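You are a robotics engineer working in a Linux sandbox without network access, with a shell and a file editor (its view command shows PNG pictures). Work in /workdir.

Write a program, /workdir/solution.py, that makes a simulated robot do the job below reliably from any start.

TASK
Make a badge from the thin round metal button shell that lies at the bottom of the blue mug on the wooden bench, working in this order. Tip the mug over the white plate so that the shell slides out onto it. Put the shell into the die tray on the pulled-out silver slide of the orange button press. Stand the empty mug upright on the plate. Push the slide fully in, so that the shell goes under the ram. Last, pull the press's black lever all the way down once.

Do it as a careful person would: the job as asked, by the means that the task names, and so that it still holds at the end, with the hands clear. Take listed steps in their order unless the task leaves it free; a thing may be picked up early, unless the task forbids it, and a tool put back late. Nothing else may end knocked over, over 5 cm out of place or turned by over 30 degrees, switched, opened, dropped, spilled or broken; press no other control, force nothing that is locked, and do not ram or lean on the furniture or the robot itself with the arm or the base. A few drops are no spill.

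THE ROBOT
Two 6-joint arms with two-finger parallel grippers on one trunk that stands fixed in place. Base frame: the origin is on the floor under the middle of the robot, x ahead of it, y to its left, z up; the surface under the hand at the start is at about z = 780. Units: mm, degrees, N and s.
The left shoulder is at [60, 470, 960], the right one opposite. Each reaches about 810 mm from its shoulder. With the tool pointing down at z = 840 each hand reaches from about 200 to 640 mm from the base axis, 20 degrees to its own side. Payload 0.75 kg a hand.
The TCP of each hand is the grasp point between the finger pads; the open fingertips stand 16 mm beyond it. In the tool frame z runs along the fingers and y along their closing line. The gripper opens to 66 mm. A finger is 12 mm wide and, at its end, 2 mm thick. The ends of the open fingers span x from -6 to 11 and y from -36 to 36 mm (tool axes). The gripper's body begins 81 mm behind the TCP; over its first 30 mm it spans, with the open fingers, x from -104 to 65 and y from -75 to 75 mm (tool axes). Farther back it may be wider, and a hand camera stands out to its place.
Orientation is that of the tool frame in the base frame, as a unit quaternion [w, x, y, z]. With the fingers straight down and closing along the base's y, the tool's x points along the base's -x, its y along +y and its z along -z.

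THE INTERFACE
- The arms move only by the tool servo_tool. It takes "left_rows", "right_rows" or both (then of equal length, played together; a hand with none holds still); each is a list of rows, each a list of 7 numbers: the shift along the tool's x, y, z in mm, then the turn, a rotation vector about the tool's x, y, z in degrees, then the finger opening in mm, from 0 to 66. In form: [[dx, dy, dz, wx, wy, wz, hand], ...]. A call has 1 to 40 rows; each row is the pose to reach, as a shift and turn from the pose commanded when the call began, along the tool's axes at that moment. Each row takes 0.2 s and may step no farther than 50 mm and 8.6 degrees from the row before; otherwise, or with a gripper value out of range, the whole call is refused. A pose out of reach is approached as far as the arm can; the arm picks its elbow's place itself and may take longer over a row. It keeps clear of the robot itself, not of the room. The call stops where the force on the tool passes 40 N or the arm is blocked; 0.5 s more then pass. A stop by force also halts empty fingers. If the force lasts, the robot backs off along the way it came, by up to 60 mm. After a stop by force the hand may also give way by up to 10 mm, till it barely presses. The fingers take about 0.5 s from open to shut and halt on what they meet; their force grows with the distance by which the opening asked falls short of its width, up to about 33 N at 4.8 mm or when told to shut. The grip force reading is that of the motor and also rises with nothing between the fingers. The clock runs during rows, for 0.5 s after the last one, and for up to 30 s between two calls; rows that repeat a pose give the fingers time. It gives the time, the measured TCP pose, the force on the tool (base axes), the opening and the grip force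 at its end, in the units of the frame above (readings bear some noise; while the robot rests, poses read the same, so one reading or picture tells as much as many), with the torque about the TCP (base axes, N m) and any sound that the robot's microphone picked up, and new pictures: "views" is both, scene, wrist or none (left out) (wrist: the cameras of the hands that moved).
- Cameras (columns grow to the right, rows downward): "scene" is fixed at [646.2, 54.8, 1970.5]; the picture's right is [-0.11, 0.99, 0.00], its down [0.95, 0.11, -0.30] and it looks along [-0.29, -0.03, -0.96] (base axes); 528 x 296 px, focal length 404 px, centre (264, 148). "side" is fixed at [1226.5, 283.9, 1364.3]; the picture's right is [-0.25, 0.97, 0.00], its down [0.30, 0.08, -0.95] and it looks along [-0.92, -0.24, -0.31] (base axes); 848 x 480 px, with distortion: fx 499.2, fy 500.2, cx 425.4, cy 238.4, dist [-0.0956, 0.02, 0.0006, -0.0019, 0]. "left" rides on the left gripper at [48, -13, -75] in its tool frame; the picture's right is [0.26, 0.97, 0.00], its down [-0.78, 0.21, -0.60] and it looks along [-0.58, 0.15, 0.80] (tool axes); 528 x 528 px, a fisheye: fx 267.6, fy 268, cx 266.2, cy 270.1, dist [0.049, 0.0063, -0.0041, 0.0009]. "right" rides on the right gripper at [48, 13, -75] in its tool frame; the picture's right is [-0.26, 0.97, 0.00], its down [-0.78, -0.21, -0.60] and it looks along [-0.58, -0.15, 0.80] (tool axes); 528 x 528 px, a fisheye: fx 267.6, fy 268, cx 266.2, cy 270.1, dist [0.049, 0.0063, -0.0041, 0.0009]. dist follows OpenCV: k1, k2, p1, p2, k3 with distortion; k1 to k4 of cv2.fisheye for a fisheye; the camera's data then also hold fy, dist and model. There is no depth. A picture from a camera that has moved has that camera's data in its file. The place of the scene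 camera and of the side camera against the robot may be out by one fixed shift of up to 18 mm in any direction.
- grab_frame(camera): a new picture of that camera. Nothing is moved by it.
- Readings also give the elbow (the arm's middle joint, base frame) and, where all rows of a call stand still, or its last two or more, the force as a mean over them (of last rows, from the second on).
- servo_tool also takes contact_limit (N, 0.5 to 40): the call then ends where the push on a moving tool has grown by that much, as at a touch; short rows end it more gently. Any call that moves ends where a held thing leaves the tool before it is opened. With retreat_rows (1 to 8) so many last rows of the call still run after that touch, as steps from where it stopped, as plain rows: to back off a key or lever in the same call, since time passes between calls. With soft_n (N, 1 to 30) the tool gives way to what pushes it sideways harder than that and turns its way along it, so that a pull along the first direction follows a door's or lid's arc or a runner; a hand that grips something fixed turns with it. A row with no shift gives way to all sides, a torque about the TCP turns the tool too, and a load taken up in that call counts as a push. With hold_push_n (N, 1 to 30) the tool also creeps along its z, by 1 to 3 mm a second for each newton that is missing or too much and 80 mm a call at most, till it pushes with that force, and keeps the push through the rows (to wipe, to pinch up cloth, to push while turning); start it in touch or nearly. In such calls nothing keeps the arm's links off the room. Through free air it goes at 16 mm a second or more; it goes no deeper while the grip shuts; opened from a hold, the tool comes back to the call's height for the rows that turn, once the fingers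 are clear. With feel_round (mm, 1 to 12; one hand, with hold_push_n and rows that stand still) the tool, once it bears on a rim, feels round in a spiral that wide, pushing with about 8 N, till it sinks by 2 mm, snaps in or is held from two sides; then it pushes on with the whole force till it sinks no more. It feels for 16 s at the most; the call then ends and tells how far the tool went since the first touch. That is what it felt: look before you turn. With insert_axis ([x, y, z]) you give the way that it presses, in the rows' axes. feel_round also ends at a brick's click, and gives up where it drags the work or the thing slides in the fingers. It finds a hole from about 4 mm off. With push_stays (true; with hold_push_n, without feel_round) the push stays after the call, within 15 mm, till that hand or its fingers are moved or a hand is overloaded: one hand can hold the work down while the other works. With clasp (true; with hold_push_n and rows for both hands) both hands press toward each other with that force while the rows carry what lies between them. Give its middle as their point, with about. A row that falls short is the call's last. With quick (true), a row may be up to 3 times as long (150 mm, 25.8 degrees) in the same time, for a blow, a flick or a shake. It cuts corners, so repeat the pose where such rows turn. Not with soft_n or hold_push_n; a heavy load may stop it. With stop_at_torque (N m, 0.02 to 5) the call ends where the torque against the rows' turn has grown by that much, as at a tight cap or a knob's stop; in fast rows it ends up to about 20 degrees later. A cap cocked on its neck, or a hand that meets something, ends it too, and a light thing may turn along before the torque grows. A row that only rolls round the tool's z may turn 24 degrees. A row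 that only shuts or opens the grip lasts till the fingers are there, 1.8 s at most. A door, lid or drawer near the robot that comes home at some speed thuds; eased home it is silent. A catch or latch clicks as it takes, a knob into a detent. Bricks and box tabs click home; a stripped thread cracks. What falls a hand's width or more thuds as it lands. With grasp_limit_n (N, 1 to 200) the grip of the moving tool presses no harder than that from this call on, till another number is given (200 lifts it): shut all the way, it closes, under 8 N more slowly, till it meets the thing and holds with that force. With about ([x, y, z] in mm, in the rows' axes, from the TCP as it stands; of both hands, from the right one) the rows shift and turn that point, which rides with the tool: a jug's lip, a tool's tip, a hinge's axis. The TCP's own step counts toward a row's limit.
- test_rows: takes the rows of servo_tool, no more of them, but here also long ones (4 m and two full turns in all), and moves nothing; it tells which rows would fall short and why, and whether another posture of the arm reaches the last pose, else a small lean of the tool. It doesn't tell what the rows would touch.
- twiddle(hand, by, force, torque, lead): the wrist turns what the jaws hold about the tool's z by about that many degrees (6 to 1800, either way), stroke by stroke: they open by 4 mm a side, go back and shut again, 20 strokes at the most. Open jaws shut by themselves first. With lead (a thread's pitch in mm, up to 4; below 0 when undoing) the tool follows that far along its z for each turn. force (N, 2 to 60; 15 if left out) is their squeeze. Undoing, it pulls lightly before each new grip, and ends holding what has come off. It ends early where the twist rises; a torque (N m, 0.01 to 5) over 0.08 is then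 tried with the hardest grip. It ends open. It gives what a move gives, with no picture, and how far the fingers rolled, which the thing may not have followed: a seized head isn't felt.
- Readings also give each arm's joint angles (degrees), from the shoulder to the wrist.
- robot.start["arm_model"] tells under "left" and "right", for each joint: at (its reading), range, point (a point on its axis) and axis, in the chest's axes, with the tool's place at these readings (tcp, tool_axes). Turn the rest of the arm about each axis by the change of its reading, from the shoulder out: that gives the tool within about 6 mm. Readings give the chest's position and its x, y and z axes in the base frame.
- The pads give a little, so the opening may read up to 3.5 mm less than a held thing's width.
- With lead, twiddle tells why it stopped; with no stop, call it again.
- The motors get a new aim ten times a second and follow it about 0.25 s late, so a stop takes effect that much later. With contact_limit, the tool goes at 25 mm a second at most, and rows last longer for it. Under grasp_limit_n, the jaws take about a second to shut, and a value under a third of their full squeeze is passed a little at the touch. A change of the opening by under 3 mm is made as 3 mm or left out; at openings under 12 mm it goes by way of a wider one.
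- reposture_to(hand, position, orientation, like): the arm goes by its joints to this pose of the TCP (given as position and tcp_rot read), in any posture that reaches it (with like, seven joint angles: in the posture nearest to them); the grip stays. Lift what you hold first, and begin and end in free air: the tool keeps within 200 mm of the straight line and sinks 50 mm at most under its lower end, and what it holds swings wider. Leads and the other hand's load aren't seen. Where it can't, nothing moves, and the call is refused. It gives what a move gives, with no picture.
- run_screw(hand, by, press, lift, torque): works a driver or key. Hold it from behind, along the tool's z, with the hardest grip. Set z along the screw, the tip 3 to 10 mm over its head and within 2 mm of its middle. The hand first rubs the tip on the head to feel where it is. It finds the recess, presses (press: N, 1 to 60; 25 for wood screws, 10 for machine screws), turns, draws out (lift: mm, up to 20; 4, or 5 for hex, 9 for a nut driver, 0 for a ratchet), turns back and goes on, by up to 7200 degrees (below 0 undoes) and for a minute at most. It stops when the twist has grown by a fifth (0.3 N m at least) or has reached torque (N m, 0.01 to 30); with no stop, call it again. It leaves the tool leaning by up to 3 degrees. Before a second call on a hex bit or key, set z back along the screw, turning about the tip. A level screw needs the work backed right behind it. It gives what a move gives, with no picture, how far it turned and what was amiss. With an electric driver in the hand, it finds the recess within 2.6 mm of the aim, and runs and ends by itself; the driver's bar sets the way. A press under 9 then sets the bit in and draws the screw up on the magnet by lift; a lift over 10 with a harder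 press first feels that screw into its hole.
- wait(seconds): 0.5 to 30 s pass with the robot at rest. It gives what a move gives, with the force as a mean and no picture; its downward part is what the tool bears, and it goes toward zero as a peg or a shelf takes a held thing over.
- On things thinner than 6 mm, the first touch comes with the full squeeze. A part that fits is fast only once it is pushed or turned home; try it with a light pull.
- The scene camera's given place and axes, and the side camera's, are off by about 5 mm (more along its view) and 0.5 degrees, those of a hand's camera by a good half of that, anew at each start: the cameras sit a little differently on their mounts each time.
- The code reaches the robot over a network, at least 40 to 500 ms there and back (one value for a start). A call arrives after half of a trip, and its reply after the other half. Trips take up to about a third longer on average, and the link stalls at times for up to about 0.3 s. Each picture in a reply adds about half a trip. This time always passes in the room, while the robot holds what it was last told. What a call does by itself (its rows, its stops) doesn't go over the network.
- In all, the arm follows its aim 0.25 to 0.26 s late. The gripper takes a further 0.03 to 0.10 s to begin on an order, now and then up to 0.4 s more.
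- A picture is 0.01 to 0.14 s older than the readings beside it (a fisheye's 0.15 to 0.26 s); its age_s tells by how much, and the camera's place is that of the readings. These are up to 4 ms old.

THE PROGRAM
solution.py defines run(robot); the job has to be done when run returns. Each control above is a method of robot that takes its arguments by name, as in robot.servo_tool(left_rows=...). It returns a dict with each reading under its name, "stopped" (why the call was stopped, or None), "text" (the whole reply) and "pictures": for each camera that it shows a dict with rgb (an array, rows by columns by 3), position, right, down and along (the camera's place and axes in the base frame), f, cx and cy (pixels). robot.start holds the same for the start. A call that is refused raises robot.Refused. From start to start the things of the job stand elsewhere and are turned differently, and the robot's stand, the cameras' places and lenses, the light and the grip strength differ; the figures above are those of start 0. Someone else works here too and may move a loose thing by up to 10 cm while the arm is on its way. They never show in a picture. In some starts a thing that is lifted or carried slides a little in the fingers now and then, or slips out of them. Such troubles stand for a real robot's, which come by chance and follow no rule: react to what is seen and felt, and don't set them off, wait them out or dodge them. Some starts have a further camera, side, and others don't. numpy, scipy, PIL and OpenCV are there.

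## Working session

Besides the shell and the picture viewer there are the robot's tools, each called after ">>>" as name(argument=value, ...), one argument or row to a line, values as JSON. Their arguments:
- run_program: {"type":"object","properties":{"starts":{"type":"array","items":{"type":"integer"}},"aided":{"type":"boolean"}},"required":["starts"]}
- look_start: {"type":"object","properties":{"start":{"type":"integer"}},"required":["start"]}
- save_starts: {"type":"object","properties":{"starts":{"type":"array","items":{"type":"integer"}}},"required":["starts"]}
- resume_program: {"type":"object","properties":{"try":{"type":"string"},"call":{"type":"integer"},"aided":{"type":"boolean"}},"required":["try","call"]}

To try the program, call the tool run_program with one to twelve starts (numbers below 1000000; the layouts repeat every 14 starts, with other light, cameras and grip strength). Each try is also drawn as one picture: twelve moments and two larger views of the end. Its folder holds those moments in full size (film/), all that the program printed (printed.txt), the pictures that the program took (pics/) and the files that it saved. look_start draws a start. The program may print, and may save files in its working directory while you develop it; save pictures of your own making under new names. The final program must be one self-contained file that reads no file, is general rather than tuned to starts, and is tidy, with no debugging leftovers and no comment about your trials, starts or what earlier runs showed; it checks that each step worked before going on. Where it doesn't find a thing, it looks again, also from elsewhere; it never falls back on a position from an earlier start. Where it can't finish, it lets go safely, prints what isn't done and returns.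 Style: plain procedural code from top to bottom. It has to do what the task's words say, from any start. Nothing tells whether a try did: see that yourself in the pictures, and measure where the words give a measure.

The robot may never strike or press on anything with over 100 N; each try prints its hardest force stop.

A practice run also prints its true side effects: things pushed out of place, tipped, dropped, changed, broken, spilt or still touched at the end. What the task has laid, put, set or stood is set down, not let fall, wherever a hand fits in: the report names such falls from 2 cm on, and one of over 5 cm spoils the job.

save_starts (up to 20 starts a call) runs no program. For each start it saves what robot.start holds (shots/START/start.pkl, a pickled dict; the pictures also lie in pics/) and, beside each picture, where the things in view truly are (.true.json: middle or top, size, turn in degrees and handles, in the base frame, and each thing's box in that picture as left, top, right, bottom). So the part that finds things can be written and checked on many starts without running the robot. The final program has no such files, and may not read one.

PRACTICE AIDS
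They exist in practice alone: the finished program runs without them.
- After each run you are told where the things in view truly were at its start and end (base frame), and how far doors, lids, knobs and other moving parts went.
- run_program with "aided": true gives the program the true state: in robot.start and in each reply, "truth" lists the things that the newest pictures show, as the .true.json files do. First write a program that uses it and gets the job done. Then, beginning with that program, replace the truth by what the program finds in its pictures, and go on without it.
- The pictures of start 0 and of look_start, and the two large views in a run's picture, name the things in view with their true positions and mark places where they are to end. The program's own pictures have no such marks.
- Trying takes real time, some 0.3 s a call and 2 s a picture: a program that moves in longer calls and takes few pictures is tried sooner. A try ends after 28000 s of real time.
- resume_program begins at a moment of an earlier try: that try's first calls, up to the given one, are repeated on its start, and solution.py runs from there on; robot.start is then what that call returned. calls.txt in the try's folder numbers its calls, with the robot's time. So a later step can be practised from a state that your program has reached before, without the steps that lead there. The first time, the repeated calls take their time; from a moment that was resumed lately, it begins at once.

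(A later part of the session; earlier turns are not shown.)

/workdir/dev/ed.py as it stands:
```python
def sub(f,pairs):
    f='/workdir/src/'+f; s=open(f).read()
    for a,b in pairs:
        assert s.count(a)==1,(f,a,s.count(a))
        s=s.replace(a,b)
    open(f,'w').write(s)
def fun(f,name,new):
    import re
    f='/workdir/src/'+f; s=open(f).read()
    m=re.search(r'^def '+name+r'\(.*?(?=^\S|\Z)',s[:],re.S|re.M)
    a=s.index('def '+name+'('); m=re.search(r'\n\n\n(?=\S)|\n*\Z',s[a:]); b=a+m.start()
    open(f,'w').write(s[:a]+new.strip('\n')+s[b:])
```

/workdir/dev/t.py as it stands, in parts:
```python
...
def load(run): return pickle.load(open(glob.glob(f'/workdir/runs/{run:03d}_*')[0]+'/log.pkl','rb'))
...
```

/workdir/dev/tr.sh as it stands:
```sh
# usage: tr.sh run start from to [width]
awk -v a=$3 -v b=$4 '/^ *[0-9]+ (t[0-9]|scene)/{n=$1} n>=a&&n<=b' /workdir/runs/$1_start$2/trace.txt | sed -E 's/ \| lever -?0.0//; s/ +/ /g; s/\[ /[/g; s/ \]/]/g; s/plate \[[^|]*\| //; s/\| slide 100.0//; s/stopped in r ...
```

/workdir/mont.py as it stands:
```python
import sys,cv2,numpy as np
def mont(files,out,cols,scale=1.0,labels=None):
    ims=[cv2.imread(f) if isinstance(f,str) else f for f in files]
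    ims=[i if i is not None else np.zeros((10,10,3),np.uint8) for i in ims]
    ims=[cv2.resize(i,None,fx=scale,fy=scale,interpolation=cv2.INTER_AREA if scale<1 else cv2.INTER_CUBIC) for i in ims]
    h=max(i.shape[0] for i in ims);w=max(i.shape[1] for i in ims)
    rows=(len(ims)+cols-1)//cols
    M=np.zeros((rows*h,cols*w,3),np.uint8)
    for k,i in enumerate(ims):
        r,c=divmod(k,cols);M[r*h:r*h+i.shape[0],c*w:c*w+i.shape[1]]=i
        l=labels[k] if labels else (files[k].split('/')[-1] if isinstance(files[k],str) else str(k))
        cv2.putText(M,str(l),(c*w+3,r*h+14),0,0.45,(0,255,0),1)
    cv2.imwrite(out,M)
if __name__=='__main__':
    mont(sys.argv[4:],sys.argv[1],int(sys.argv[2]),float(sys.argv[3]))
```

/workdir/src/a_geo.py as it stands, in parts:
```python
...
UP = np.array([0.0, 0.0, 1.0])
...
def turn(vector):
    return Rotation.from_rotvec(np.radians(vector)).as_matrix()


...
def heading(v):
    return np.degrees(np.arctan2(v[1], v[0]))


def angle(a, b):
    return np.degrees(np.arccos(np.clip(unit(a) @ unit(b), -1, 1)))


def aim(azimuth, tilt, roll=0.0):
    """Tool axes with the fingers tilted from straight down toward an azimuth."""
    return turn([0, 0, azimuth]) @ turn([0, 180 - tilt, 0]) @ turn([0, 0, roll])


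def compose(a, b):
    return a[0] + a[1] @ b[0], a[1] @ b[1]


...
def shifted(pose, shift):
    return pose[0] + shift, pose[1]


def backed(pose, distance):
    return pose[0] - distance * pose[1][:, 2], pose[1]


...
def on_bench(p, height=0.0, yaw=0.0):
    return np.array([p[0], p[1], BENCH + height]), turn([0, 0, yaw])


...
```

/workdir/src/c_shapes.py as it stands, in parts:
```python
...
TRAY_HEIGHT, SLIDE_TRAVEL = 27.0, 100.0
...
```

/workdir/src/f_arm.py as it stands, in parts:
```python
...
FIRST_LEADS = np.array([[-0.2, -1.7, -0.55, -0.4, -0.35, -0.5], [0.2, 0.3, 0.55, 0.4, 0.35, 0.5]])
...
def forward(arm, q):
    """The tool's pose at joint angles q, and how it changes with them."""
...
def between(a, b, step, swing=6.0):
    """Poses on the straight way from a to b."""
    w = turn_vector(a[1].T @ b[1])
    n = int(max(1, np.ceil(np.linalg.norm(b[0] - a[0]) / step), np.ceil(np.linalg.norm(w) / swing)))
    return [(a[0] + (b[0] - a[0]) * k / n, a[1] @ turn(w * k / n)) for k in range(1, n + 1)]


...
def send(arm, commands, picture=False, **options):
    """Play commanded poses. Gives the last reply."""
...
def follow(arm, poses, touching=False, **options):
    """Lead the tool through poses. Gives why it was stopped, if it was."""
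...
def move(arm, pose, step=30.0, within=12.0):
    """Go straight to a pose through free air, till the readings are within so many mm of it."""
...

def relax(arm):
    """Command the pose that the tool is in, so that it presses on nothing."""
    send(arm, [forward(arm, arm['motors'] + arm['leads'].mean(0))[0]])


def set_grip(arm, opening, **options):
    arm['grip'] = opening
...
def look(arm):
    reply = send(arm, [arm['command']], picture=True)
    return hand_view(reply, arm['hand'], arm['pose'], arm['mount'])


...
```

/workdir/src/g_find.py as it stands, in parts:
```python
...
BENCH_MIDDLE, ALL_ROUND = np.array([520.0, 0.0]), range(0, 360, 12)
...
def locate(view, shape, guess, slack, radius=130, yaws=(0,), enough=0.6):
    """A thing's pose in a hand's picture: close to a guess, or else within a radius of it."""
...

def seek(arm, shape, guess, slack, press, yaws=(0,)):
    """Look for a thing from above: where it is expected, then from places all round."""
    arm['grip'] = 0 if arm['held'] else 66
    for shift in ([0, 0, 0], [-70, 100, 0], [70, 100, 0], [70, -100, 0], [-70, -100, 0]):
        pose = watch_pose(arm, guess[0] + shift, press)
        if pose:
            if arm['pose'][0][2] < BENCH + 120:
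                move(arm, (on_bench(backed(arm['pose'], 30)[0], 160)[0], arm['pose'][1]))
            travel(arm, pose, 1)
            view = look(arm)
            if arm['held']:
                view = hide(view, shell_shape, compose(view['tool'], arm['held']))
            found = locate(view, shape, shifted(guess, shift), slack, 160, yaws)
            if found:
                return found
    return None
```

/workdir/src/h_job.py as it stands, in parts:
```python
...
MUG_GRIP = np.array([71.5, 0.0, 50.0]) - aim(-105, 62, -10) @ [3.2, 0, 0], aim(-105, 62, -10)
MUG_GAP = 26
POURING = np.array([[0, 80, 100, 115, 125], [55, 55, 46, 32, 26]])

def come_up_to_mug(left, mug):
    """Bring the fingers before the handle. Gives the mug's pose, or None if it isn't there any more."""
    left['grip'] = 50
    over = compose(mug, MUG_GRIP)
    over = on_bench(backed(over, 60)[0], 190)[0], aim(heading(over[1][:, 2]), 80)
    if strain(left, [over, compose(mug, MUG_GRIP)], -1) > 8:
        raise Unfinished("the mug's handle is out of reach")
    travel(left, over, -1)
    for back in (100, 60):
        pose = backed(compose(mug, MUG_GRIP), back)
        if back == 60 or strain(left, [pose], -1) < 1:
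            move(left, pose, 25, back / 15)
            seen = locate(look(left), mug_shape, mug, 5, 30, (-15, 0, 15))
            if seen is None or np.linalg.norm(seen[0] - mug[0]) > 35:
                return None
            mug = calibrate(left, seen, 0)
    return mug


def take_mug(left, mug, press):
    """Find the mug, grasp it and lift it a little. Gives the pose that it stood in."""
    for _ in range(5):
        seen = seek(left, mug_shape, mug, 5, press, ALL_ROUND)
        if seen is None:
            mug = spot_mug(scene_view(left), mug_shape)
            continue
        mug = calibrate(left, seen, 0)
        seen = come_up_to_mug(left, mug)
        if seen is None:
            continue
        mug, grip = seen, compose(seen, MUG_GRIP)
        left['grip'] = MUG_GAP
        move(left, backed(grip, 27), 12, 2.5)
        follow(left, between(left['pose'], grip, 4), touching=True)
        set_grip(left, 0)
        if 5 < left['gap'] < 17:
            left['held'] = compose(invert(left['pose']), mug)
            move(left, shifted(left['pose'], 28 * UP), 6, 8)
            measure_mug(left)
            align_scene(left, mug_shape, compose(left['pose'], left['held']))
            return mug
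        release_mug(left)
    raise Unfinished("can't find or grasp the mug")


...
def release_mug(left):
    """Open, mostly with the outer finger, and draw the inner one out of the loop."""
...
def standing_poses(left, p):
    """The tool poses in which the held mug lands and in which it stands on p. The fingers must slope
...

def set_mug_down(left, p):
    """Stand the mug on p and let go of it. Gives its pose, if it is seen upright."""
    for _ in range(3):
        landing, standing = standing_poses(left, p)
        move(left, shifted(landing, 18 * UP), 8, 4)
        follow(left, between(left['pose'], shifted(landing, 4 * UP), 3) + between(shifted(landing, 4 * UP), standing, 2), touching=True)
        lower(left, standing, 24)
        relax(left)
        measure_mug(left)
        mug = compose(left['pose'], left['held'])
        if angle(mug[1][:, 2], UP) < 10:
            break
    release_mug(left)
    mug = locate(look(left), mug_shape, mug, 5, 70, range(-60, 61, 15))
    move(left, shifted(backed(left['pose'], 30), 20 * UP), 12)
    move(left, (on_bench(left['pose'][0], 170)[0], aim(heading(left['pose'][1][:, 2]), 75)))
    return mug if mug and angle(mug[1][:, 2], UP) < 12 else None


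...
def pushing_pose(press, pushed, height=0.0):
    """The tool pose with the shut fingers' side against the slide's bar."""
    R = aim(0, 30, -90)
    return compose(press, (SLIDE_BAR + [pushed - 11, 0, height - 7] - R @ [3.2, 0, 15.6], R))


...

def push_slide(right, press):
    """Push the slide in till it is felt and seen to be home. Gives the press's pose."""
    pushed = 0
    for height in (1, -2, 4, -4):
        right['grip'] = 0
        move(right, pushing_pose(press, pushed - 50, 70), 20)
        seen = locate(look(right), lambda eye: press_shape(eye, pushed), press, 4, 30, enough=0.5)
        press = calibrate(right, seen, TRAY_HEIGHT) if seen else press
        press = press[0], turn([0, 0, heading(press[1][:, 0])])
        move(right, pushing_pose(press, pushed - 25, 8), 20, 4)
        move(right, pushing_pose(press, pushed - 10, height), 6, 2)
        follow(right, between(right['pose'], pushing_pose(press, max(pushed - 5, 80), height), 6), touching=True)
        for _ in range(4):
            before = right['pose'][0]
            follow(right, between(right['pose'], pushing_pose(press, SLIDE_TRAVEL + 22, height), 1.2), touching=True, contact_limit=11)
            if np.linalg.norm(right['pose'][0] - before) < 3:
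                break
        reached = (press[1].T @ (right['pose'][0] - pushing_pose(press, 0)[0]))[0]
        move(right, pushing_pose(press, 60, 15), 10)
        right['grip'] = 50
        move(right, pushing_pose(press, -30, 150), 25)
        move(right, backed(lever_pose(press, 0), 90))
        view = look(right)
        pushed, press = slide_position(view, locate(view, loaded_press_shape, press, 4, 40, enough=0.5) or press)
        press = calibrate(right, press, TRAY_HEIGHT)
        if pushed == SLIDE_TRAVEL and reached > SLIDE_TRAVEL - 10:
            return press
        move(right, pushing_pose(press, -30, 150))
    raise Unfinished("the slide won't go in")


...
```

```bash
cd /workdir; python - <<'E'
import pickle
L=pickle.load(open('runs/013_start4/log2.pkl','rb'))
for w,r,c in L:
    if c.get('n') in (120,121,132): print(r['text'][:900]); print()
E
for s in 7 9 12; do echo == $s; grep -A0 -E "push_slide|slide [0-9]" runs/012_start$s/trace.txt | tail -14 | sed -E 's/ +/ /g; s/TRUE.*slide/TRUE slide/' | cut -c1-140; done
```

```text
t: 209.9
left_position: [375.3, 261.0, 990.4]
left_tcp_rot: [0.601, 0.047, 0.797, -0.035]
left_contact_force: [-1.4, 1.9, -2.1]
left_moment: [0.04, -0.23, 0.09]
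left_finger_gap: 49.5
left_finger_force: 0.0
left_joint angles: [56.2, -7.4, 0.0, 144.5, 69.8, -51.2, -41.7]
left_elbow: [71.1, 452.9, 1265.1]
right_position: [620.1, -206.5, 812.6]
right_tcp_rot: [-0.167, 0.687, -0.686, 0.172]
right_contact_force: [2.0, 0.5, 0.7]
right_moment: [0.15, -0.09, 0.02]
right_finger_gap: 0.0
right_finger_force: 5.7
right_joint angles: [29.5, 48.5, 0.0, 66.0, -20.2, 42.9, -48.5]
right_elbow: [290.0, -340.0, 1113.9]
right joints allow a turn about the tool's z of: [220.0, -120.0]
chest position: [-0.0, 0.1, 960.0]
chest axes: [[1.0, 0.0, 0.0], [0.0, 1.0, 0.0], [0.0, 0.0, 1.0]]
stopped in row 20 (right hand): the force on the tool changed by as much as was asked; the commanded pose now lies on the row's l

t: 211.2
left_position: [375.4, 260.9, 990.5]
left_tcp_rot: [0.601, 0.046, 0.797, -0.035]
left_contact_force: [-2.0, 0.2, -2.4]
left_moment: [-0.01, -0.24, 0.07]
left_finger_gap: 49.5
left_finger_force: 0.1
left_joint angles: [56.2, -7.4, 0.0, 144.5, 69.8, -51.2, -41.7]
left_elbow: [71.1, 452.9, 1265.1]
right_position: [619.6, -207.0, 813.1]
right_tcp_rot: [-0.164, 0.69, -0.684, 0.17]
right_contact_force: [8.8, 6.0, 1.2]
right_moment: [-0.16, 0.43, -0.14]
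right_finger_gap: 0.0
right_finger_force: 5.5
right_joint angles: [29.5, 48.5, 0.0, 65.8, -19.7, 43.4, -49.2]
right_elbow: [290.0, -340.0, 1113.9]
right joints allow a turn about the tool's z of: [220.0, -120.0]
chest position: [-0.0, 0.1, 960.0]
chest axes: [[1.0, 0.0, 0.0], [0.0, 1.0, 0.0], [0.0, 0.0, 1.0]]
stopped in row 3 (right hand): the force on the tool changed by as much as was asked; the commanded pose now lies on the row's li

t: 234.8
left_position: [375.9, 260.5, 990.9]
left_tcp_rot: [0.601, 0.045, 0.797, -0.036]
left_contact_force: [0.2, -0.9, -1.2]
left_moment: [-0.01, -0.08, 0.03]
left_finger_gap: 49.5
left_finger_force: 0.1
left_joint angles: [56.2, -7.4, 0.0, 144.4, 69.9, -51.1, -41.7]
left_elbow: [71.1, 452.9, 1265.1]
right_position: [627.1, -203.2, 812.7]
right_tcp_rot: [-0.17, 0.687, -0.686, 0.17]
right_contact_force: [-1.5, -1.6, 0.6]
right_moment: [0.28, -0.29, 0.1]
right_finger_gap: 0.0
right_finger_force: 25.6
right_joint angles: [29.4, 50.0, 0.0, 63.2, -19.3, 43.8, -49.5]
right_elbow: [294.0, -337.9, 1106.9]
right joints allow a turn about the tool's z of: [220.0, -120.0]
chest position: [-0.1, 0.1, 960.0]
chest axes: [[1.0, 0.0, 0.0001], [0.0, 1.0, 0.0], [-0.0001, 0.0, 1.0]]
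stopped in row 18 (right hand): the force on the tool changed by as much as was asked; the commanded pose now lies on the

== 7
 89 t162 r push_slide/move [ 496 -197 824] err [ 1.5 -0.9 0.1] 0d g0.0 F[-10 -8 4] q[ 39 30 99 -39 32 -19] 
 90 t163 r push_slide/look [ 497 -197 824] g0.0 F[-9 -7 5] q[ 39 30 100 -40 32 -19] 
 TRUE slide 100.0 | lever -0.0
--
 91 t165 r push_slide/move [ 510 -200 816] err [-1.3 -0.1 -0.8] 1d g0.0 F[-11 -7 5] q[ 37 32 99 -36 28 -26] 
 92 t166 r push_slide/move [ 512 -199 816] err [ 0.6 0.1 -0.4] 0d g0.0 F[-8 -7 5] q[ 37 32 98 -37 28 -25] 
 93 t170 r push_slide [ 600 -198 816] err [-1.6 -0.7 -1.9] 0d g0.0 F[-19 -10 3] q[ 31 44 75 -24 36 -43] 
 94 t177 r push_slide [ 626 -197 815] err [-17.5 -0.4 -2.7] 1d g0.0 F[1 0 2] q[ 30 49 65 -21 40 -48] stopped in row 26 (right hand): the for
 95 t178 r push_slide [ 626 -197 816] err [-17.8 -0.4 -2.6] 1d g0.0 F[-1 1 1] q[ 30 49 65 -21 40 -48] stopped in row 3 (right hand): the for
 96 t180 r push_slide/move [ 583 -195 836] err [1.6 3.2 4. ] 1d g0.0 F[18 12 -5] q[ 32 39 81 -26 34 -41] 
 97 t183 r push_slide/move [ 487 -205 969] err [-2.5 -0.8 3.2] 1d g50.3 F[14 9 -3] q[ 38 14 96 -24 46 -39] 
 98 t185 r push_slide/move [ 569 -228 1147] err [-2.8 1.9 -1.3] 0d g50.3 F[-3 -2 -4] q[ 35 10 81 -44 42 -35] 
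 99 t186 r push_slide/look [ 569 -228 1147] g50.3 F[-3 -1 -4] q[ 35 10 81 -44 43 -35] 
 TRUE slide 0.0 | lever -0.0
== 9
 85 t151 r push_slide/look [ 444 -245 825] g0.0 F[-10 -7 6] q[ 39 21 117 -49 26 -8] 
 TRUE slide 100.0 | lever -0.0
--
 86 t153 r push_slide/move [ 456 -247 817] err [-1.3 -0. 0.1] 1d g0.0 F[-10 -7 5] q[ 36 22 116 -47 22 -12] 
 87 t154 r push_slide/move [ 458 -247 817] err [ 0.7 -0.6 -0. ] 1d g0.0 F[-10 -6 5] q[ 36 22 116 -47 22 -14] 
 88 t155 r push_slide/move [ 458 -247 817] err [1.3 0.1 0.2] 0d g0.0 F[3 2 5] q[ 36 22 116 -48 22 -13] 
 89 t159 r push_slide [ 542 -246 816] err [-5.1 -0.7 -2.2] 1d g0.0 F[-15 -9 5] q[ 30 33 97 -31 27 -35] 
 90 t167 r push_slide [ 573 -245 814] err [-16.2 -0.5 -4. ] 2d g0.0 F[0 2 3] q[ 28 37 89 -26 30 -41] stopped in row 35 (right hand): the for
 91 t169 r push_slide [ 573 -245 814] err [-16.2 -0.5 -4.2] 2d g0.0 F[1 1 4] q[ 28 37 89 -25 30 -43] stopped in row 5 (right hand): the forc
 92 t171 r push_slide/move [ 527 -241 832] err [ 0.5 5.1 -0.1] 2d g0.0 F[16 9 -5] q[ 31 28 101 -33 25 -31] 
 93 t173 r push_slide/move [ 431 -250 970] err [-4.7 0.5 3.5] 1d g49.9 F[12 8 -2] q[ 39 1 112 -25 43 -37] 
 94 t176 r push_slide/move [ 515 -281 1148] err [-3.9 -4.9 -0.8] 1d g49.9 F[-7 -3 -7] q[ 34 -4 97 -46 41 -33] 
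 95 t177 r push_slide/look [ 515 -281 1148] g49.9 F[-5 -3 -5] q[ 34 -4 97 -46 41 -33] 
 TRUE slide 0.0 | lever -0.0
== 12
--
 87 t163 r push_slide/move [ 543 -245 826] err [-1.1 -1.6 -0.2] 1d g0.0 F[-13 -8 4] q[ 31 32 96 -33 31 -32] 
 88 t164 r push_slide/look [ 544 -245 825] g0.0 F[-13 -7 4] q[ 31 32 96 -33 31 -32] 
 TRUE slide 99.9 | lever -0.0
--
 89 t166 r push_slide/move [ 557 -247 818] err [-0.6 0.7 -0.5] 1d g0.0 F[-14 -7 4] q[ 29 34 94 -29 28 -38] 
 90 t170 r push_slide [ 646 -249 817] err [-1.7 -0.5 -1.7] 1d g0.0 F[-24 -11 3] q[ 24 48 67 -19 39 -53] 
 91 t177 r push_slide [ 674 -249 816] err [-15.7 -0.9 -3.3] 1d g0.0 F[10 5 3] q[ 23 54 54 -16 45 -57] stopped in row 28 (right hand): the fo
 92 t178 r push_slide [ 674 -249 815] err [-16.2 -0.6 -3.6] 2d g0.0 F[16 10 1] q[ 23 54 54 -16 46 -57] stopped in row 3 (right hand): the fo
 93 t180 r push_slide/move [ 630 -251 839] err [ 1.7 -2.5 4.8] 2d g0.0 F[23 11 -5] q[ 25 42 74 -22 37 -49] 
 94 t183 r push_slide/move [ 535 -248 972] err [-1.9 1.8 3.7] 1d g49.9 F[17 10 -2] q[ 30 17 90 -20 47 -49] 
 95 t185 r push_slide/move [ 614 -278 1153] err [-6.7 -1.7 3. ] 0d g49.9 F[-10 -5 -6] q[ 27 13 74 -37 41 -46] 
 96 t186 r push_slide/look [ 614 -278 1154] g49.9 F[-5 -2 -3] q[ 27 13 74 -37 41 -46] 
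 TRUE slide 0.0 | lever -0.0
```

```bash
cd /workdir; python - <<'E'
exec(open('dev/ed.py').read())
fun('f_arm.py','lower','''
def lower(arm, pose, depth, lag=5.0):
    """Go down to a pose and on below it, by depth at the most, till something holds the hand back by lag."""
    for below in np.arange(4, depth + 1, 4):
        goal = shifted(pose, -below * UP)
        if follow(arm, between(arm['pose'], goal, 3), touching=True) or arm['pose'][0][2] - goal[0][2] > lag:
            break
''')
fun('f_arm.py','relax','''
def relax(arm):
    """Command the pose that the tool is in, so that it neither presses on anything nor bears it."""
    arm['leads'] = FIRST_LEADS
    send(arm, [forward(arm, arm['motors'] + FIRST_LEADS.mean(0))[0]])
''')
fun('h_job.py','set_mug_down','''
def set_mug_down(left, p):
    """Stand the mug on p and let go of it. Gives its pose, if it is seen upright."""
    landing, standing = standing_poses(left, p)
    move(left, shifted(landing, 20 * UP), 8, 4)
    follow(left, between(left['pose'], shifted(landing, 6 * UP), 3) + between(shifted(landing, 6 * UP), standing, 2), touching=True)
    lower(left, standing, 32, 9)
    relax(left)
    mug = compose(left['pose'], left['held'])
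    release_mug(left)
    mug = locate(look(left), mug_shape, (mug[0], turn([0, 0, heading(mug[1][:, 0])])), 5, 70, range(-60, 61, 15), MUG_MATCH)
    move(left, shifted(backed(left['pose'], 30), 20 * UP), 12)
    move(left, (on_bench(left['pose'][0], 170)[0], aim(heading(left['pose'][1][:, 2]), 75)))
    return mug if mug and angle(mug[1][:, 2], UP) < 12 else None
''')
sub('h_job.py',[("MUG_GAP = 26\n","MUG_GAP, MUG_MATCH = 26, 0.66\n"),
("seen = locate(look(left), mug_shape, mug, 5, 30, (-15, 0, 15))","seen = locate(look(left), mug_shape, mug, 5, 30, (-15, 0, 15), MUG_MATCH)"),
("seen = seek(left, mug_shape, mug, 5, press, ALL_ROUND)","seen = seek(left, mug_shape, mug, 5, press, ALL_ROUND, MUG_MATCH)"),
("""        follow(right, between(right['pose'], pushing_pose(press, max(pushed - 5, 80), height), 6), touching=True)
        for _ in range(4):
            before = right['pose'][0]
            follow(right, between(right['pose'], pushing_pose(press, SLIDE_TRAVEL + 22, height), 1.2), touching=True, contact_limit=11)
            if np.linalg.norm(right['pose'][0] - before) < 3:
                break
        reached = (press[1].T @ (right['pose'][0] - pushing_pose(press, 0)[0]))[0]
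""","""        reached = ease_slide_home(right, press, height)
"""),
("def push_slide(right, press):",'''def ease_slide_home(right, press, height):
    """Push on, slowly at the end, till the hand stays behind. Gives how far it got."""
    follow(right, between(right['pose'], pushing_pose(press, SLIDE_TRAVEL - 18, height), 6), touching=True)
    reached = 0
    for goal in SLIDE_TRAVEL + np.arange(0, 28, 3):
        stopped = follow(right, between(right['pose'], pushing_pose(press, goal, height), 1.2), touching=True)
        before, reached = reached, max(reached, (right['pose'][0] - pushing_pose(press, 0)[0]) @ press[1][:, 0])
        if stopped or goal - reached > 4.5 and reached - before < 1.2:
            break
    return reached


def push_slide(right, press):'''),
("if pushed == SLIDE_TRAVEL and reached > SLIDE_TRAVEL - 10:","if pushed == SLIDE_TRAVEL and reached > SLIDE_TRAVEL - 12:")])
sub('g_find.py',[("def seek(arm, shape, guess, slack, press, yaws=(0,)):","def seek(arm, shape, guess, slack, press, yaws=(0,), enough=0.6):"),
("slack, 160, yaws)","slack, 160, yaws, enough)")])
E
sh mk.sh
```

```text
1249 solution.py
```

>>> run_program(
  starts=[8,10,4,101,202,303],
  aided=true,
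)

```text
start 8: the program ran to its end; ended at 203 s after 112 calls; force stops 0; side effects: none; picture: runs/014_start8/film.png
truly, at the start (base frame, mm): mug middle [470.0, 198.0, 827.0], turned 90.0 degrees; dinner plate middle [421.0, -66.0, 792.0], turned 172.0 degrees; button shell middle [470.0, 180.0, 790.0], turned 90.0 degrees; button press die slide inside top [550.0, -300.0, 807.0], turned -90.0 degrees; button press die slide middle [541.0, -300.0, 808.0], slid to 100.0 (shut 0.0, open 100.0); button press lever middle [632.0, -300.0, 1065.0], turned to -0.0 degrees (shut 0.0, open 48.0)
truly, at the end (base frame, mm): mug middle [444.0, -48.0, 834.0], turned 97.0 degrees; dinner plate middle [421.0, -65.0, 792.0], turned 172.0 degrees; button shell middle [652.0, -300.0, 810.0], turned -91.0 degrees; button press die slide inside top [650.0, -300.0, 807.0], turned -90.0 degrees; button press die slide middle [641.0, -300.0, 808.0], slid to 0.0 (shut 0.0, open 100.0); button press lever middle [632.0, -300.0, 1065.0], turned to -0.0 degrees (shut 0.0, open 48.0); pencil middle [611.0, 164.0, 783.0], turned -52.0 degrees; button press ram middle [650.0, -300.0, 874.0], slid to 0.0 (shut 0.0, open 35.0); pencil middle [643.0, 164.0, 783.0], turned 89.0 degrees; button press middle [625.0, -300.0, 875.0], turned -90.0 degrees; pencil middle [682.0, 164.0, 783.0], turned 95.0 degrees; cupboard key middle [630.0, 307.0, 782.0], turned 180.0 degrees; pencil middle [713.0, 164.0, 783.0], turned 82.0 degrees; pocket calculator middle [660.0, 390.0, 785.0], turned -86.0 degrees; block eraser middle [620.0, -470.0, 785.0], turned 100.0 degrees
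truly, parts that move: button press die slide slides from 0 (shut) to 100 (open) mm: 100 at the start, -0 to 100 on the way, 0 at the end; button press lever turns from 0 (shut) to 48 (open) degrees: -0 at the start, -0 to 43.9 on the way, -0 at the end; button press ram slides from 0 (shut) to 35 (open) mm: 0 at the start, 0 to 30.4 on the way, 0 at the end; label printer power button slides from 0 (shut) to 3 (open) mm: -0 at the start, -0 to -0 on the way, -0 at the end; electric pencil sharpener shavings drawer slides from 0 (shut) to 55 (open) mm: 0 at the start, 0 to 0 on the way, 0 at the end
The badge is pressed.

start 10: the program ran to its end; ended at 199 s after 115 calls; force stops 1, the hardest at 40 N; side effects: none; picture: runs/014_start10/film.png
truly, at the start (base frame, mm): mug middle [570.0, 248.0, 827.0], turned 90.0 degrees; dinner plate middle [543.0, -7.0, 792.0], turned -97.0 degrees; button shell middle [570.0, 230.0, 790.0], turned 90.0 degrees; button press die slide inside top [650.0, -250.0, 807.0], turned -90.0 degrees; button press die slide middle [641.0, -250.0, 808.0], slid to 100.0 (shut 0.0, open 100.0); button press lever middle [732.0, -250.0, 1065.0], turned to -0.0 degrees (shut 0.0, open 48.0)
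truly, at the end (base frame, mm): mug middle [546.0, 17.0, 834.0], turned 103.0 degrees; dinner plate middle [543.0, -7.0, 792.0], turned -97.0 degrees; button shell middle [751.0, -247.0, 810.0], turned -126.0 degrees; button press die slide inside top [750.0, -250.0, 807.0], turned -90.0 degrees; button press die slide middle [741.0, -250.0, 808.0], slid to 0.0 (shut 0.0, open 100.0); button press lever middle [732.0, -250.0, 1065.0], turned to -0.0 degrees (shut 0.0, open 48.0); pencil middle [711.0, 214.0, 783.0], turned -52.0 degrees; button press ram middle [750.0, -250.0, 874.0], slid to 0.0 (shut 0.0, open 35.0); pencil middle [743.0, 214.0, 783.0], turned 89.0 degrees; button press middle [725.0, -250.0, 875.0], turned -90.0 degrees; cupboard key middle [730.0, 357.0, 782.0], turned 180.0 degrees; pencil middle [782.0, 214.0, 783.0], turned 95.0 degrees; pencil middle [813.0, 214.0, 783.0], turned 82.0 degrees; pocket calculator middle [760.0, 440.0, 785.0], turned -86.0 degrees; block eraser middle [720.0, -420.0, 785.0], turned 100.0 degrees
truly, parts that move: button press die slide slides from 0 (shut) to 100 (open) mm: 100 at the start, -0 to 100 on the way, 0 at the end; button press lever turns from 0 (shut) to 48 (open) degrees: -0 at the start, -0 to 43.9 on the way, -0 at the end; button press ram slides from 0 (shut) to 35 (open) mm: 0 at the start, 0 to 30.4 on the way, 0 at the end; electric pencil sharpener shavings drawer slides from 0 (shut) to 55 (open) mm: 0 at the start, 0 to 0 on the way, 0 at the end; label printer power button slides from 0 (shut) to 3 (open) mm: -0 at the start, -0 to -0 on the way, -0 at the end
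The badge is pressed.

start 4: the program ran to its end; ended at 219 s after 118 calls; force stops 1, the hardest at 40 N; side effects: none; picture: runs/014_start4/film.png
truly, at the start (base frame, mm): mug middle [520.0, 298.0, 827.0], turned 90.0 degrees; dinner plate middle [461.0, 37.0, 792.0], turned 177.0 degrees; button shell middle [520.0, 280.0, 790.0], turned 90.0 degrees; button press die slide inside top [600.0, -200.0, 807.0], turned -90.0 degrees; button press die slide middle [591.0, -200.0, 808.0], slid to 100.0 (shut 0.0, open 100.0); button press lever middle [682.0, -200.0, 1065.0], turned to -0.0 degrees (shut 0.0, open 48.0)
truly, at the end (base frame, mm): mug middle [463.0, 55.0, 834.0], turned 97.0 degrees; dinner plate middle [461.0, 37.0, 792.0], turned 177.0 degrees; button shell middle [701.0, -198.0, 810.0], turned -68.0 degrees; button press die slide inside top [700.0, -200.0, 807.0], turned -90.0 degrees; button press die slide middle [691.0, -200.0, 808.0], slid to 0.0 (shut 0.0, open 100.0); button press lever middle [682.0, -200.0, 1065.0], turned to -0.0 degrees (shut 0.0, open 48.0); button press ram middle [700.0, -200.0, 874.0], slid to 0.0 (shut 0.0, open 35.0); pencil middle [661.0, 264.0, 783.0], turned -52.0 degrees; button press middle [675.0, -200.0, 875.0], turned -90.0 degrees; pencil middle [693.0, 264.0, 783.0], turned 89.0 degrees; cupboard key middle [680.0, 407.0, 782.0], turned 180.0 degrees; pencil middle [732.0, 264.0, 783.0], turned 95.0 degrees; pencil middle [763.0, 264.0, 783.0], turned 82.0 degrees; block eraser middle [670.0, -370.0, 785.0], turned 100.0 degrees
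truly, parts that move: button press die slide slides from 0 (shut) to 100 (open) mm: 100 at the start, -0 to 100 on the way, 0 at the end; button press lever turns from 0 (shut) to 48 (open) degrees: -0 at the start, -0 to 43.9 on the way, -0 at the end; button press ram slides from 0 (shut) to 35 (open) mm: 0 at the start, 0 to 30.4 on the way, 0 at the end; label printer print button slides from 0 (shut) to 3 (open) mm: -0 at the start, -0 to -0 on the way, -0 at the end; electric pencil sharpener shavings drawer slides from 0 (shut) to 55 (open) mm: 0 at the start, 0 to 0 on the way, 0 at the end
The badge is pressed.

start 101: the program ran to its end; ended at 209 s after 118 calls; force stops 1, the hardest at 40 N; side effects: none; picture: runs/014_start101/film.png
truly, at the start (base frame, mm): mug middle [520.0, 248.0, 827.0], turned 90.0 degrees; dinner plate middle [470.0, 3.0, 792.0], turned 77.0 degrees; button shell middle [520.0, 230.0, 790.0], turned 90.0 degrees; button press die slide inside top [600.0, -250.0, 807.0], turned -90.0 degrees; button press die slide middle [591.0, -250.0, 808.0], slid to 100.0 (shut 0.0, open 100.0); button press lever middle [682.0, -250.0, 1065.0], turned to -0.0 degrees (shut 0.0, open 48.0)
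truly, at the end (base frame, mm): mug middle [482.0, 18.0, 834.0], turned 99.0 degrees; dinner plate middle [470.0, 3.0, 792.0], turned 77.0 degrees; button shell middle [701.0, -249.0, 810.0], turned -160.0 degrees; button press die slide inside top [700.0, -250.0, 807.0], turned -90.0 degrees; button press die slide middle [691.0, -250.0, 808.0], slid to 0.0 (shut 0.0, open 100.0); button press lever middle [682.0, -250.0, 1065.0], turned to -0.0 degrees (shut 0.0, open 48.0); pencil middle [661.0, 214.0, 783.0], turned -52.0 degrees; button press ram middle [700.0, -250.0, 874.0], slid to 0.0 (shut 0.0, open 35.0); pencil middle [693.0, 214.0, 783.0], turned 89.0 degrees; button press middle [675.0, -250.0, 875.0], turned -90.0 degrees; cupboard key middle [680.0, 357.0, 782.0], turned 180.0 degrees; pencil middle [732.0, 214.0, 783.0], turned 95.0 degrees; pencil middle [763.0, 214.0, 783.0], turned 82.0 degrees; block eraser middle [670.0, -420.0, 785.0], turned 100.0 degrees
truly, parts that move: button press die slide slides from 0 (shut) to 100 (open) mm: 100 at the start, -0 to 100 on the way, 0 at the end; button press lever turns from 0 (shut) to 48 (open) degrees: -0 at the start, -0 to 43.9 on the way, -0 at the end; button press ram slides from 0 (shut) to 35 (open) mm: 0 at the start, 0 to 30.5 on the way, 0 at the end; label printer power button slides from 0 (shut) to 3 (open) mm: -0 at the start, -0 to -0 on the way, -0 at the end; electric pencil sharpener shavings drawer slides from 0 (shut) to 55 (open) mm: 0 at the start, 0 to 0 on the way, 0 at the end
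The badge is pressed.

start 202: the program ran to its end; ended at 250 s after 117 calls; force stops 1, the hardest at 40 N; side effects: none; picture: runs/014_start202/film.png
truly, at the start (base frame, mm): mug middle [470.0, 248.0, 827.0], turned 90.0 degrees; dinner plate middle [437.0, -31.0, 792.0], turned -93.0 degrees; button shell middle [470.0, 230.0, 790.0], turned 90.0 degrees; button press die slide inside top [550.0, -250.0, 807.0], turned -90.0 degrees; button press die slide middle [541.0, -250.0, 808.0], slid to 100.0 (shut 0.0, open 100.0); button press lever middle [632.0, -250.0, 1065.0], turned to -0.0 degrees (shut 0.0, open 48.0)
truly, at the end (base frame, mm): mug middle [448.0, -13.0, 834.0], turned 102.0 degrees; dinner plate middle [437.0, -31.0, 792.0], turned -93.0 degrees; button shell middle [651.0, -249.0, 810.0], turned -125.0 degrees; button press die slide inside top [650.0, -250.0, 807.0], turned -90.0 degrees; button press die slide middle [641.0, -250.0, 808.0], slid to 0.0 (shut 0.0, open 100.0); button press lever middle [632.0, -250.0, 1065.0], turned to -0.0 degrees (shut 0.0, open 48.0); pencil middle [611.0, 214.0, 783.0], turned -52.0 degrees; button press ram middle [650.0, -250.0, 874.0], slid to 0.0 (shut 0.0, open 35.0); pencil middle [643.0, 214.0, 783.0], turned 89.0 degrees; button press middle [625.0, -250.0, 875.0], turned -90.0 degrees; pencil middle [682.0, 214.0, 783.0], turned 95.0 degrees; cupboard key middle [630.0, 357.0, 782.0], turned 180.0 degrees; pencil middle [713.0, 214.0, 783.0], turned 82.0 degrees; block eraser middle [620.0, -420.0, 785.0], turned 100.0 degrees
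truly, parts that move: button press die slide slides from 0 (shut) to 100 (open) mm: 100 at the start, -0 to 100 on the way, 0 at the end; button press lever turns from 0 (shut) to 48 (open) degrees: -0 at the start, -0 to 43.9 on the way, -0 at the end; button press ram slides from 0 (shut) to 35 (open) mm: 0 at the start, 0 to 30.5 on the way, 0 at the end; label printer power button slides from 0 (shut) to 3 (open) mm: -0 at the start, -0 to -0 on the way, -0 at the end; electric pencil sharpener shavings drawer slides from 0 (shut) to 55 (open) mm: 0 at the start, 0 to 0 on the way, 0 at the end
The badge is pressed.

start 303: the program ran to its end; ended at 79 s after 38 calls; force stops 0; side effects: none; picture: runs/014_start303/film.png
truly, at the start (base frame, mm): mug middle [470.0, 248.0, 827.0], turned 90.0 degrees; dinner plate middle [424.0, 5.0, 792.0], turned 84.0 degrees; button shell middle [470.0, 230.0, 790.0], turned 90.0 degrees; button press die slide inside top [550.0, -250.0, 807.0], turned -90.0 degrees; button press die slide middle [541.0, -250.0, 808.0], slid to 100.0 (shut 0.0, open 100.0); button press lever middle [632.0, -250.0, 1065.0], turned to -0.0 degrees (shut 0.0, open 48.0)
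truly, at the end (base frame, mm): mug middle [470.0, 248.0, 827.0], turned 90.0 degrees; dinner plate middle [424.0, 5.0, 792.0], turned 84.0 degrees; button shell middle [470.0, 230.0, 790.0], turned 90.0 degrees; button press die slide inside top [550.0, -250.0, 807.0], turned -90.0 degrees; button press die slide middle [541.0, -250.0, 808.0], slid to 100.0 (shut 0.0, open 100.0); button press lever middle [632.0, -250.0, 1065.0], turned to -0.0 degrees (shut 0.0, open 48.0); button press ram middle [650.0, -250.0, 874.0], slid to 0.0 (shut 0.0, open 35.0); button press middle [625.0, -250.0, 875.0], turned -90.0 degrees; block eraser middle [620.0, -420.0, 785.0], turned 100.0 degrees; glue stick middle [650.0, -500.0, 818.0], turned 90.0 degrees; pencil middle [611.0, 214.0, 783.0], turned -52.0 degrees; block eraser middle [685.0, -430.0, 785.0], turned 82.0 degrees; pencil middle [643.0, 214.0, 783.0], turned 89.0 degrees; pencil middle [682.0, 214.0, 783.0], turned 95.0 degrees; glue stick middle [620.0, -550.0, 818.0], turned 90.0 degrees; pencil middle [713.0, 214.0, 783.0], turned 82.0 degrees
truly, parts that move: button press die slide slides from 0 (shut) to 100 (open) mm: 100 at the start, 100 to 100 on the way, 100 at the end; button press lever turns from 0 (shut) to 48 (open) degrees: -0 at the start, -0 to -0 on the way, -0 at the end; button press ram slides from 0 (shut) to 35 (open) mm: 0 at the start, 0 to 0 on the way, 0 at the end; label printer power button slides from 0 (shut) to 3 (open) mm: -0 at the start, -0 to -0 on the way, -0 at the end; electric pencil sharpener shavings drawer slides from 0 (shut) to 55 (open) mm: 0 at the start, 0 to 0 on the way, 0 at the end
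Stopped: can't find or grasp the mug. Not done: tip the shell onto the plate, put it into the die tray, stand the mug on the plate, push the slide in, pull the lever down.
```

```bash
cd /workdir; sh dev/tr.sh 014 303 0 40 170
```

```text
 fit filled_mug s0.63 m0.44 [909.8 -7.3 780.] n[-0. -0.] yaw -44
 fit plate s1.00 m0.68 [427.1 -5.8 780.5] n[-0. 0.] yaw 0
 fit press s0.70 m0.89 [558.8 -263.8 807.4] n[0. -0.] yaw 0
 1 t5 r travel/move [446 -310 968] err [-2.3 0. -2.1] 1d g66.1 F[-1 0 5] q[23 2 108 0 51 -1] 
 2 t6 r seek/look [446 -310 968] g66.1 F[-1 -1 5] q[23 2 108 0 51 -1] 
 TRUE mug [470, 248, 827] y90 t0 z780 | shell [470, 230, 790] y90 t0 z787 
 fit press s0.31 m0.87 [555.3 -250.2 812.3] n[-1. -3.] yaw -6
 CAL [550.9 -253.5 807.2] n[-0. -1.] yaw -3 d[1. 0.5 -0.5 -2.6 1.2 -0.9]
 3 scene survey_press/align_scene
 TRUE mug [470, 248, 827] y90 t0 z780 | shell [470, 230, 790] y90 t0 z787 
 fit press s0.69 m0.92 [559.1 -263.6 807.6] n[-0. -1.] yaw 0
 4 t10 r survey_press/move [510 -293 892] err [2.1 -0.5 0.7] 0d g66.1 F[4 0 6] q[15 15 112 40 24 -60] 
 5 t11 r survey_press/look [510 -293 892] g66.1 F[3 0 6] q[15 15 112 41 24 -60] 
 TRUE mug [470, 248, 827] y90 t0 z780 | shell [470, 230, 790] y90 t0 z787 
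 fit press s0.67 m0.84 [546.5 -248.5 806.4] n[1. -1.] yaw -2
 CAL [548.2 -250.1 807.1] n[0. -0.] yaw -1 d[0.7 0.5 -0.5 -1.8 1.1 -3.8]
 6 t16 l travel/move [675 124 968] err [0.5 -1.3 -1.9] 1d g66.1 F[1 0 4] q[29 56 25 0 60 -1] 
 7 t17 l seek/look [675 124 965] g66.1 F[10 -4 5] q[29 56 25 0 59 -1] 
 TRUE mug [470, 248, 827] y90 t0 z780 | shell [470, 230, 790] y90 t0 z787 
 fit mug s0.25 m0.46 [859.4 49.7 811.8] n[4. -5.] yaw -44
 fit mug s0.44 m0.42 [891.9 -46.9 777.7] n[18. -12.] yaw 171
 8 t20 l travel/move [678 172 948] err [0.4 1.2 -22.2] 1d g66.1 F[19 -10 -1] q[26 48 45 0 49 0] 
 9 t22 l travel/move [676 170 968] err [-1.4 -0.9 -1.9] 0d g66.1 F[7 -2 -7] q[26 46 44 0 50 0] 
 10 t23 l seek/look [677 171 969] g66.1 F[7 -4 -6] q[26 46 45 0 49 0] 
 TRUE mug [470, 248, 827] y90 t0 z780 | shell [470, 230, 790] y90 t0 z787 
 fit mug s0.13 m0.30 [816.3 46.4 791.8] n[8. 21.] yaw -46
 fit mug s0.54 m0.47 [1020.3 -14.6 768.6] n[14. -4.] yaw 122
 11 t27 l travel/move [623 55 983] err [0.6 1.2 13.] 2d g66.1 F[-28 20 -7] q[37 51 34 -1 54 0] 
 12 t28 l travel/move [623 53 970] err [-0.2 0. 0.2] 0d g66.1 F[-28 21 -7] q[36 52 33 0 55 0] 
 13 t29 l seek/look [623 53 970] g66.1 F[-26 18 -5] q[36 52 33 0 55 0] 
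 TRUE mug [470, 248, 827] y90 t0 z780 | shell [470, 230, 790] y90 t0 z787 
 fit mug s-0.06 m0.15 [814.8 -103.9 774.4] n[12. -0.] yaw -46
 fit mug s0.51 m0.53 [876.7 41. 798.1] n[13. -3.] yaw 149
 14 scene tip_shell_out/take_mug
 TRUE mug [470, 248, 827] y90 t0 z780 | shell [470, 230, 790] y90 t0 z787 
 fit mug s0.57 m0.45 [917.5 -7.3 780.] n[-0. -0.] yaw 144
 15 t33 l travel/move [686 171 972] err [1. 0.5 2.5] 0d g66.1 F[-19 8 -2] q[25 49 38 0 53 0] 
 16 t34 l seek/look [686 171 972] g66.1 F[-18 8 -3] q[25 49 38 0 53 0] 
 TRUE mug [470, 248, 827] y90 t0 z780 | shell [470, 230, 790] y90 t0 z787 
 fit mug s0.13 m0.38 [804. 74.9 813.6] n[-6. 1.] yaw 144
 fit mug s0.54 m0.53 [1014.6 -14.4 767.8] n[15. -3.] yaw 6
 17 t38 l travel/move [632 52 969] err [1.9 0. -1.] 0d g66.1 F[-20 16 -4] q[36 56 25 0 59 0] 
 18 t39 l seek/look [632 52 969] g66.1 F[-19 14 -2] q[36 56 25 0 59 0] 
 TRUE mug [470, 248, 827] y90 t0 z780 | shell [470, 230, 790] y90 t0 z787 
 fit mug s-0.06 m0.12 [825.1 -121.7 768.8] n[9. 4.] yaw 146
 fit mug s0.53 m0.54 [868.9 31.7 801.6] n[12. -2.] yaw 140
 19 scene tip_shell_out/take_mug
 TRUE mug [470, 248, 827] y90 t0 z780 | shell [470, 230, 790] y90 t0 z787 
 fit mug s0.58 m0.47 [917.7 -6.8 780.] n[-0. -0.] yaw 145
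 20 t44 l travel/move [685 172 967] err [-0.5 0.7 -2.8] 0d g66.1 F[34 -17 4] q[25 49 39 0 52 0] 
 21 t45 l seek/look [685 172 967] g66.1 F[34 -15 3] q[26 49 39 0 52 0] 
 TRUE mug [470, 248, 827] y90 t0 z780 | shell [470, 230, 790] y90 t0 z787 
 fit mug s0.09 m0.28 [907.5 59.4 771.7] n[-7. 1.] yaw 146
 fit mug s0.55 m0.49 [1007.3 -11.4 770.8] n[16. -3.] yaw 3
 22 t48 l travel/move [630 53 974] err [0.2 0.2 4.] 0d g66.1 F[-11 8 -1] q[36 56 26 0 59 0] 
 23 t49 l seek/look [630 53 974] g66.1 F[-9 8 0] q[36 55 26 0 58 0] 
 TRUE mug [470, 248, 827] y90 t0 z780 | shell [470, 230, 790] y90 t0 z787 
 fit mug s-0.05 m0.17 [833.3 -119.9 769.4] n[17. 4.] yaw 143
 fit mug s0.51 m0.45 [866. 32.7 805.7] n[8. -3.] yaw 141
 24 scene tip_shell_out/take_mug
 TRUE mug [470, 248, 827] y90 t0 z780 | shell [470, 230, 790] y90 t0 z787 
 fit mug s0.58 m0.48 [917.9 -6.8 780.] n[-0. -0.] yaw 145
 25 t54 l travel/move [685 170 967] err [-0.5 -1.1 -2.7] 0d g66.1 F[10 -5 -4] q[26 49 39 1 52 0] 
 26 t55 l seek/look [685 170 968] g66.1 F[9 -5 -4] q[26 49 39 1 52 0] 
 TRUE mug [470, 248, 827] y90 t0 z780 | shell [470, 230, 790] y90 t0 z787 
 fit mug s0.08 m0.28 [813.6 47.5 794.7] n[10. 22.] yaw 138
 fit mug s0.55 m0.53 [1009.5 -12.3 771.2] n[15. -3.] yaw 5
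 27 t59 l travel/move [631 54 969] err [0.7 0.8 -0.5] 0d g66.1 F[-22 16 -4] q[36 56 26 0 58 0] 
 28 t60 l seek/look [631 54 969] g66.1 F[-19 15 -4] q[36 56 26 0 58 0] 
 TRUE mug [470, 248, 827] y90 t0 z780 | shell [470, 230, 790] y90 t0 z787 
 fit mug s-0.06 m0.18 [821.1 -126.8 772.4] n[14. 0.] yaw 145
 fit mug s0.53 m0.51 [873. 31.4 799.4] n[13. -2.] yaw 140
 29 scene tip_shell_out/take_mug
 TRUE mug [470, 248, 827] y90 t0 z780 | shell [470, 230, 790] y90 t0 z787 
 fit mug s0.58 m0.44 [917.5 -7.2 780.] n[-0. -0.] yaw 144
 30 t64 l travel/move [684 169 970] err [-1.4 -2. 0.5] 0d g66.1 F[18 -10 -3] q[26 49 39 0 52 0] 
 31 t65 l seek/look [684 169 971] g66.1 F[17 -9 -3] q[26 49 39 0 52 0] 
 TRUE mug [470, 248, 827] y90 t0 z780 | shell [470, 230, 790] y90 t0 z787 
 fit mug s0.14 m0.36 [810.7 71. 802.9] n[-3. -1.] yaw 144
 fit mug s0.53 m0.47 [1001.1 -7.9 772.6] n[15. -3.] yaw 6
 32 t69 l travel/move [629 53 966] err [-1. 0.8 -3.7] 0d g66.1 F[-25 19 -5] q[36 55 29 0 57 0] 
 33 t70 l seek/look [629 53 966] g66.1 F[-22 17 -5] q[36 55 29 0 57 0] 
 TRUE mug [470, 248, 827] y90 t0 z780 | shell [470, 230, 790] y90 t0 z787 
 fit mug s-0.08 m0.17 [846.3 -106.8 762.5] n[14. -2.] yaw 144
 fit mug s0.55 m0.46 [869. 32. 804.3] n[9. -3.] yaw 141
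 34 scene tip_shell_out/take_mug
 TRUE mug [470, 248, 827] y90 t0 z780 | shell [470, 230, 790] y90 t0 z787 
 fit mug s0.58 m0.45 [917.6 -7. 780.] n[-0. -0.] yaw 145
 35 t73 l let_go/set_grip [629 53 967] g66.1 F[-17 13 -2] q[36 55 28 0 57 0] 
 36 t75 l let_go/move [597 76 1013] err [-0.7 0.3 0.3] 0d g66.1 F[27 -20 6] q[36 40 48 0 52 0] 
 37 t77 r let_go/set_grip [509 -294 886] g66.1 F[-2 0 0] q[15 16 112 41 24 -62] 
 38 t79 r let_go/move [481 -319 935] err [-1.4 -1.2 -0.1] 0d g66.1 F[16 4 -4] q[12 5 116 35 31 -57] 
```

```bash
cd /workdir; cat dev/t.py | head -80; python - <<'E'
import pickle,cv2,numpy as np
L=pickle.load(open('runs/014_start303/log2.pkl','rb'))
im=cv2.imdecode(L[0][1]['pictures']['scene']['rgb'],1)
print(L[0][1]['pictures'].keys(), L[0][1]['pictures']['scene']['position'])
cv2.imwrite('m.png',cv2.resize(im,None,fx=2.5,fy=2.5,interpolation=cv2.INTER_CUBIC))
E
ls shots | tr '\n' ' '; nproc
```

```text
import sys,glob,json,pickle,time; sys.path.insert(0,'/workdir')
for f in sorted(glob.glob('/workdir/src/[a-y]_*.py')): exec(open(f).read())
from mont import mont
np.set_printoptions(linewidth=200,suppress=True,precision=2)
def load(run): return pickle.load(open(glob.glob(f'/workdir/runs/{run:03d}_*')[0]+'/log.pkl','rb'))
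def start(s): return pickle.load(open(f'/workdir/shots/{s}/start.pkl','rb'))
def true(s): return {t['name']:t for f in glob.glob(f'/workdir/shots/{s}/pics/*.true.json') for t in json.load(open(f))['things']}
def big(v,k=2): return cv2.resize(np.ascontiguousarray(v['rgb'][...,::-1]),None,fx=k,fy=k,interpolation=cv2.INTER_CUBIC)
def dots(im,uv,col=(0,255,0),k=2,r=1):
    for u,v in uv:
        if np.isfinite(u+v) and abs(u)<3000 and abs(v)<3000: cv2.circle(im,(int(round((u+.5)*k-.5)),int(round((v+.5)*k-.5))),r,col,-1)
def overlay(v,shape,pose,k=2,im=None,r=1):
    im=big(v,k) if im is None else im
    p,R=compose(invert(v['eye']),pose);P,T,K=shape(-R.T@p);uv,n=outline_pixels(v,P@R.T+p,T@R.T)
    off,size=find_edges(v,K,uv,n,3);seen=in_sight(v,uv);ok=(size>.05)&(abs(off)<1.5)
    dots(im,uv[seen&ok],(0,255,0),k,r);dots(im,uv[seen&~ok],(255,0,255),k,r);dots(im,uv[~seen],(128,128,128),k,r)
    return im
def around(im,v,P,h,k=2):
    u,w=(to_pixels(v,(np.array(P)-v['eye'][0])@v['eye'][1])*k).astype(int)
    im=cv2.copyMakeBorder(im,h,h,h,h,0);u=np.clip(u,0,im.shape[1]-2*h);w=np.clip(w,0,im.shape[0]-2*h);return im[w:w+2*h,u:u+2*h]
def rundir(run): return glob.glob(f'/workdir/runs/{run:03d}_*')[0]
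def load2(run):
    L=pickle.load(open(rundir(run)+'/log2.pkl','rb'))
    for _,r,_ in L:
        for k,p in r.get('pictures',{}).items(): p['rgb']=np.ascontiguousarray(cv2.imdecode(p['rgb'],1)[...,::-1])
    return L
def sheet(run,sel=None,cols=5,scale=.75,out='/workdir/m.png'):
    ims=[];labs=[]
    for i,(t,r,c) in enumerate(load2(run)):
        if i and r.get('pictures') and (sel is None or sel(i,t)):
            im=big(r['pictures'].get(c['hand']) or list(r['pictures'].values())[0],2)
            for n,p,m,uv,seen,ok in c['fits']: dots(im,uv[seen&ok],(0,255,0),2,2);dots(im,uv[seen&~ok],(255,0,255),2,2)
            ims.append(im);labs.append(f"{i} {t}")
    mont(ims,out,cols,scale/2,labs)
def rundir(run):
    if isinstance(run,str): return glob.glob(f'/workdir/runs/{int(run.split("_")[0]):03d}_start{run.split("_")[1]}')[0]
    return glob.glob(f'/workdir/runs/{run:03d}_*')[0]
class _F: pass
def arms_of(L):
    f=_F(); f.start=L[0][1]; return {h:make_arm(f,h) for h in ('left','right')}
def true_pose(name,T):
    if name.startswith('mug') and 'mug' in T and T['mug']['tilt']==0:
        m=T['mug'];a=np.radians(m['yaw']);c=np.array(m['centre'],float)
        return np.array([c[0]-18*np.cos(a),c[1]-18*np.sin(a),m['foot_top_z'][0]]),turn([0,0,m['yaw']])
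    if ('press' in name or 'lambda' in name) and 'button press lever' in T:
        c=np.array(T['button press lever']['centre'],float); return np.array([c[0]-82,c[1],807.]),np.eye(3)
dict_keys(['scene', 'right', 'left', 'side']) [ 260.   281.3 1949.8]
0 1 10 11 12 13 14 15 16 17 18 19 2 3 4 5 6 7 8 9 2
```

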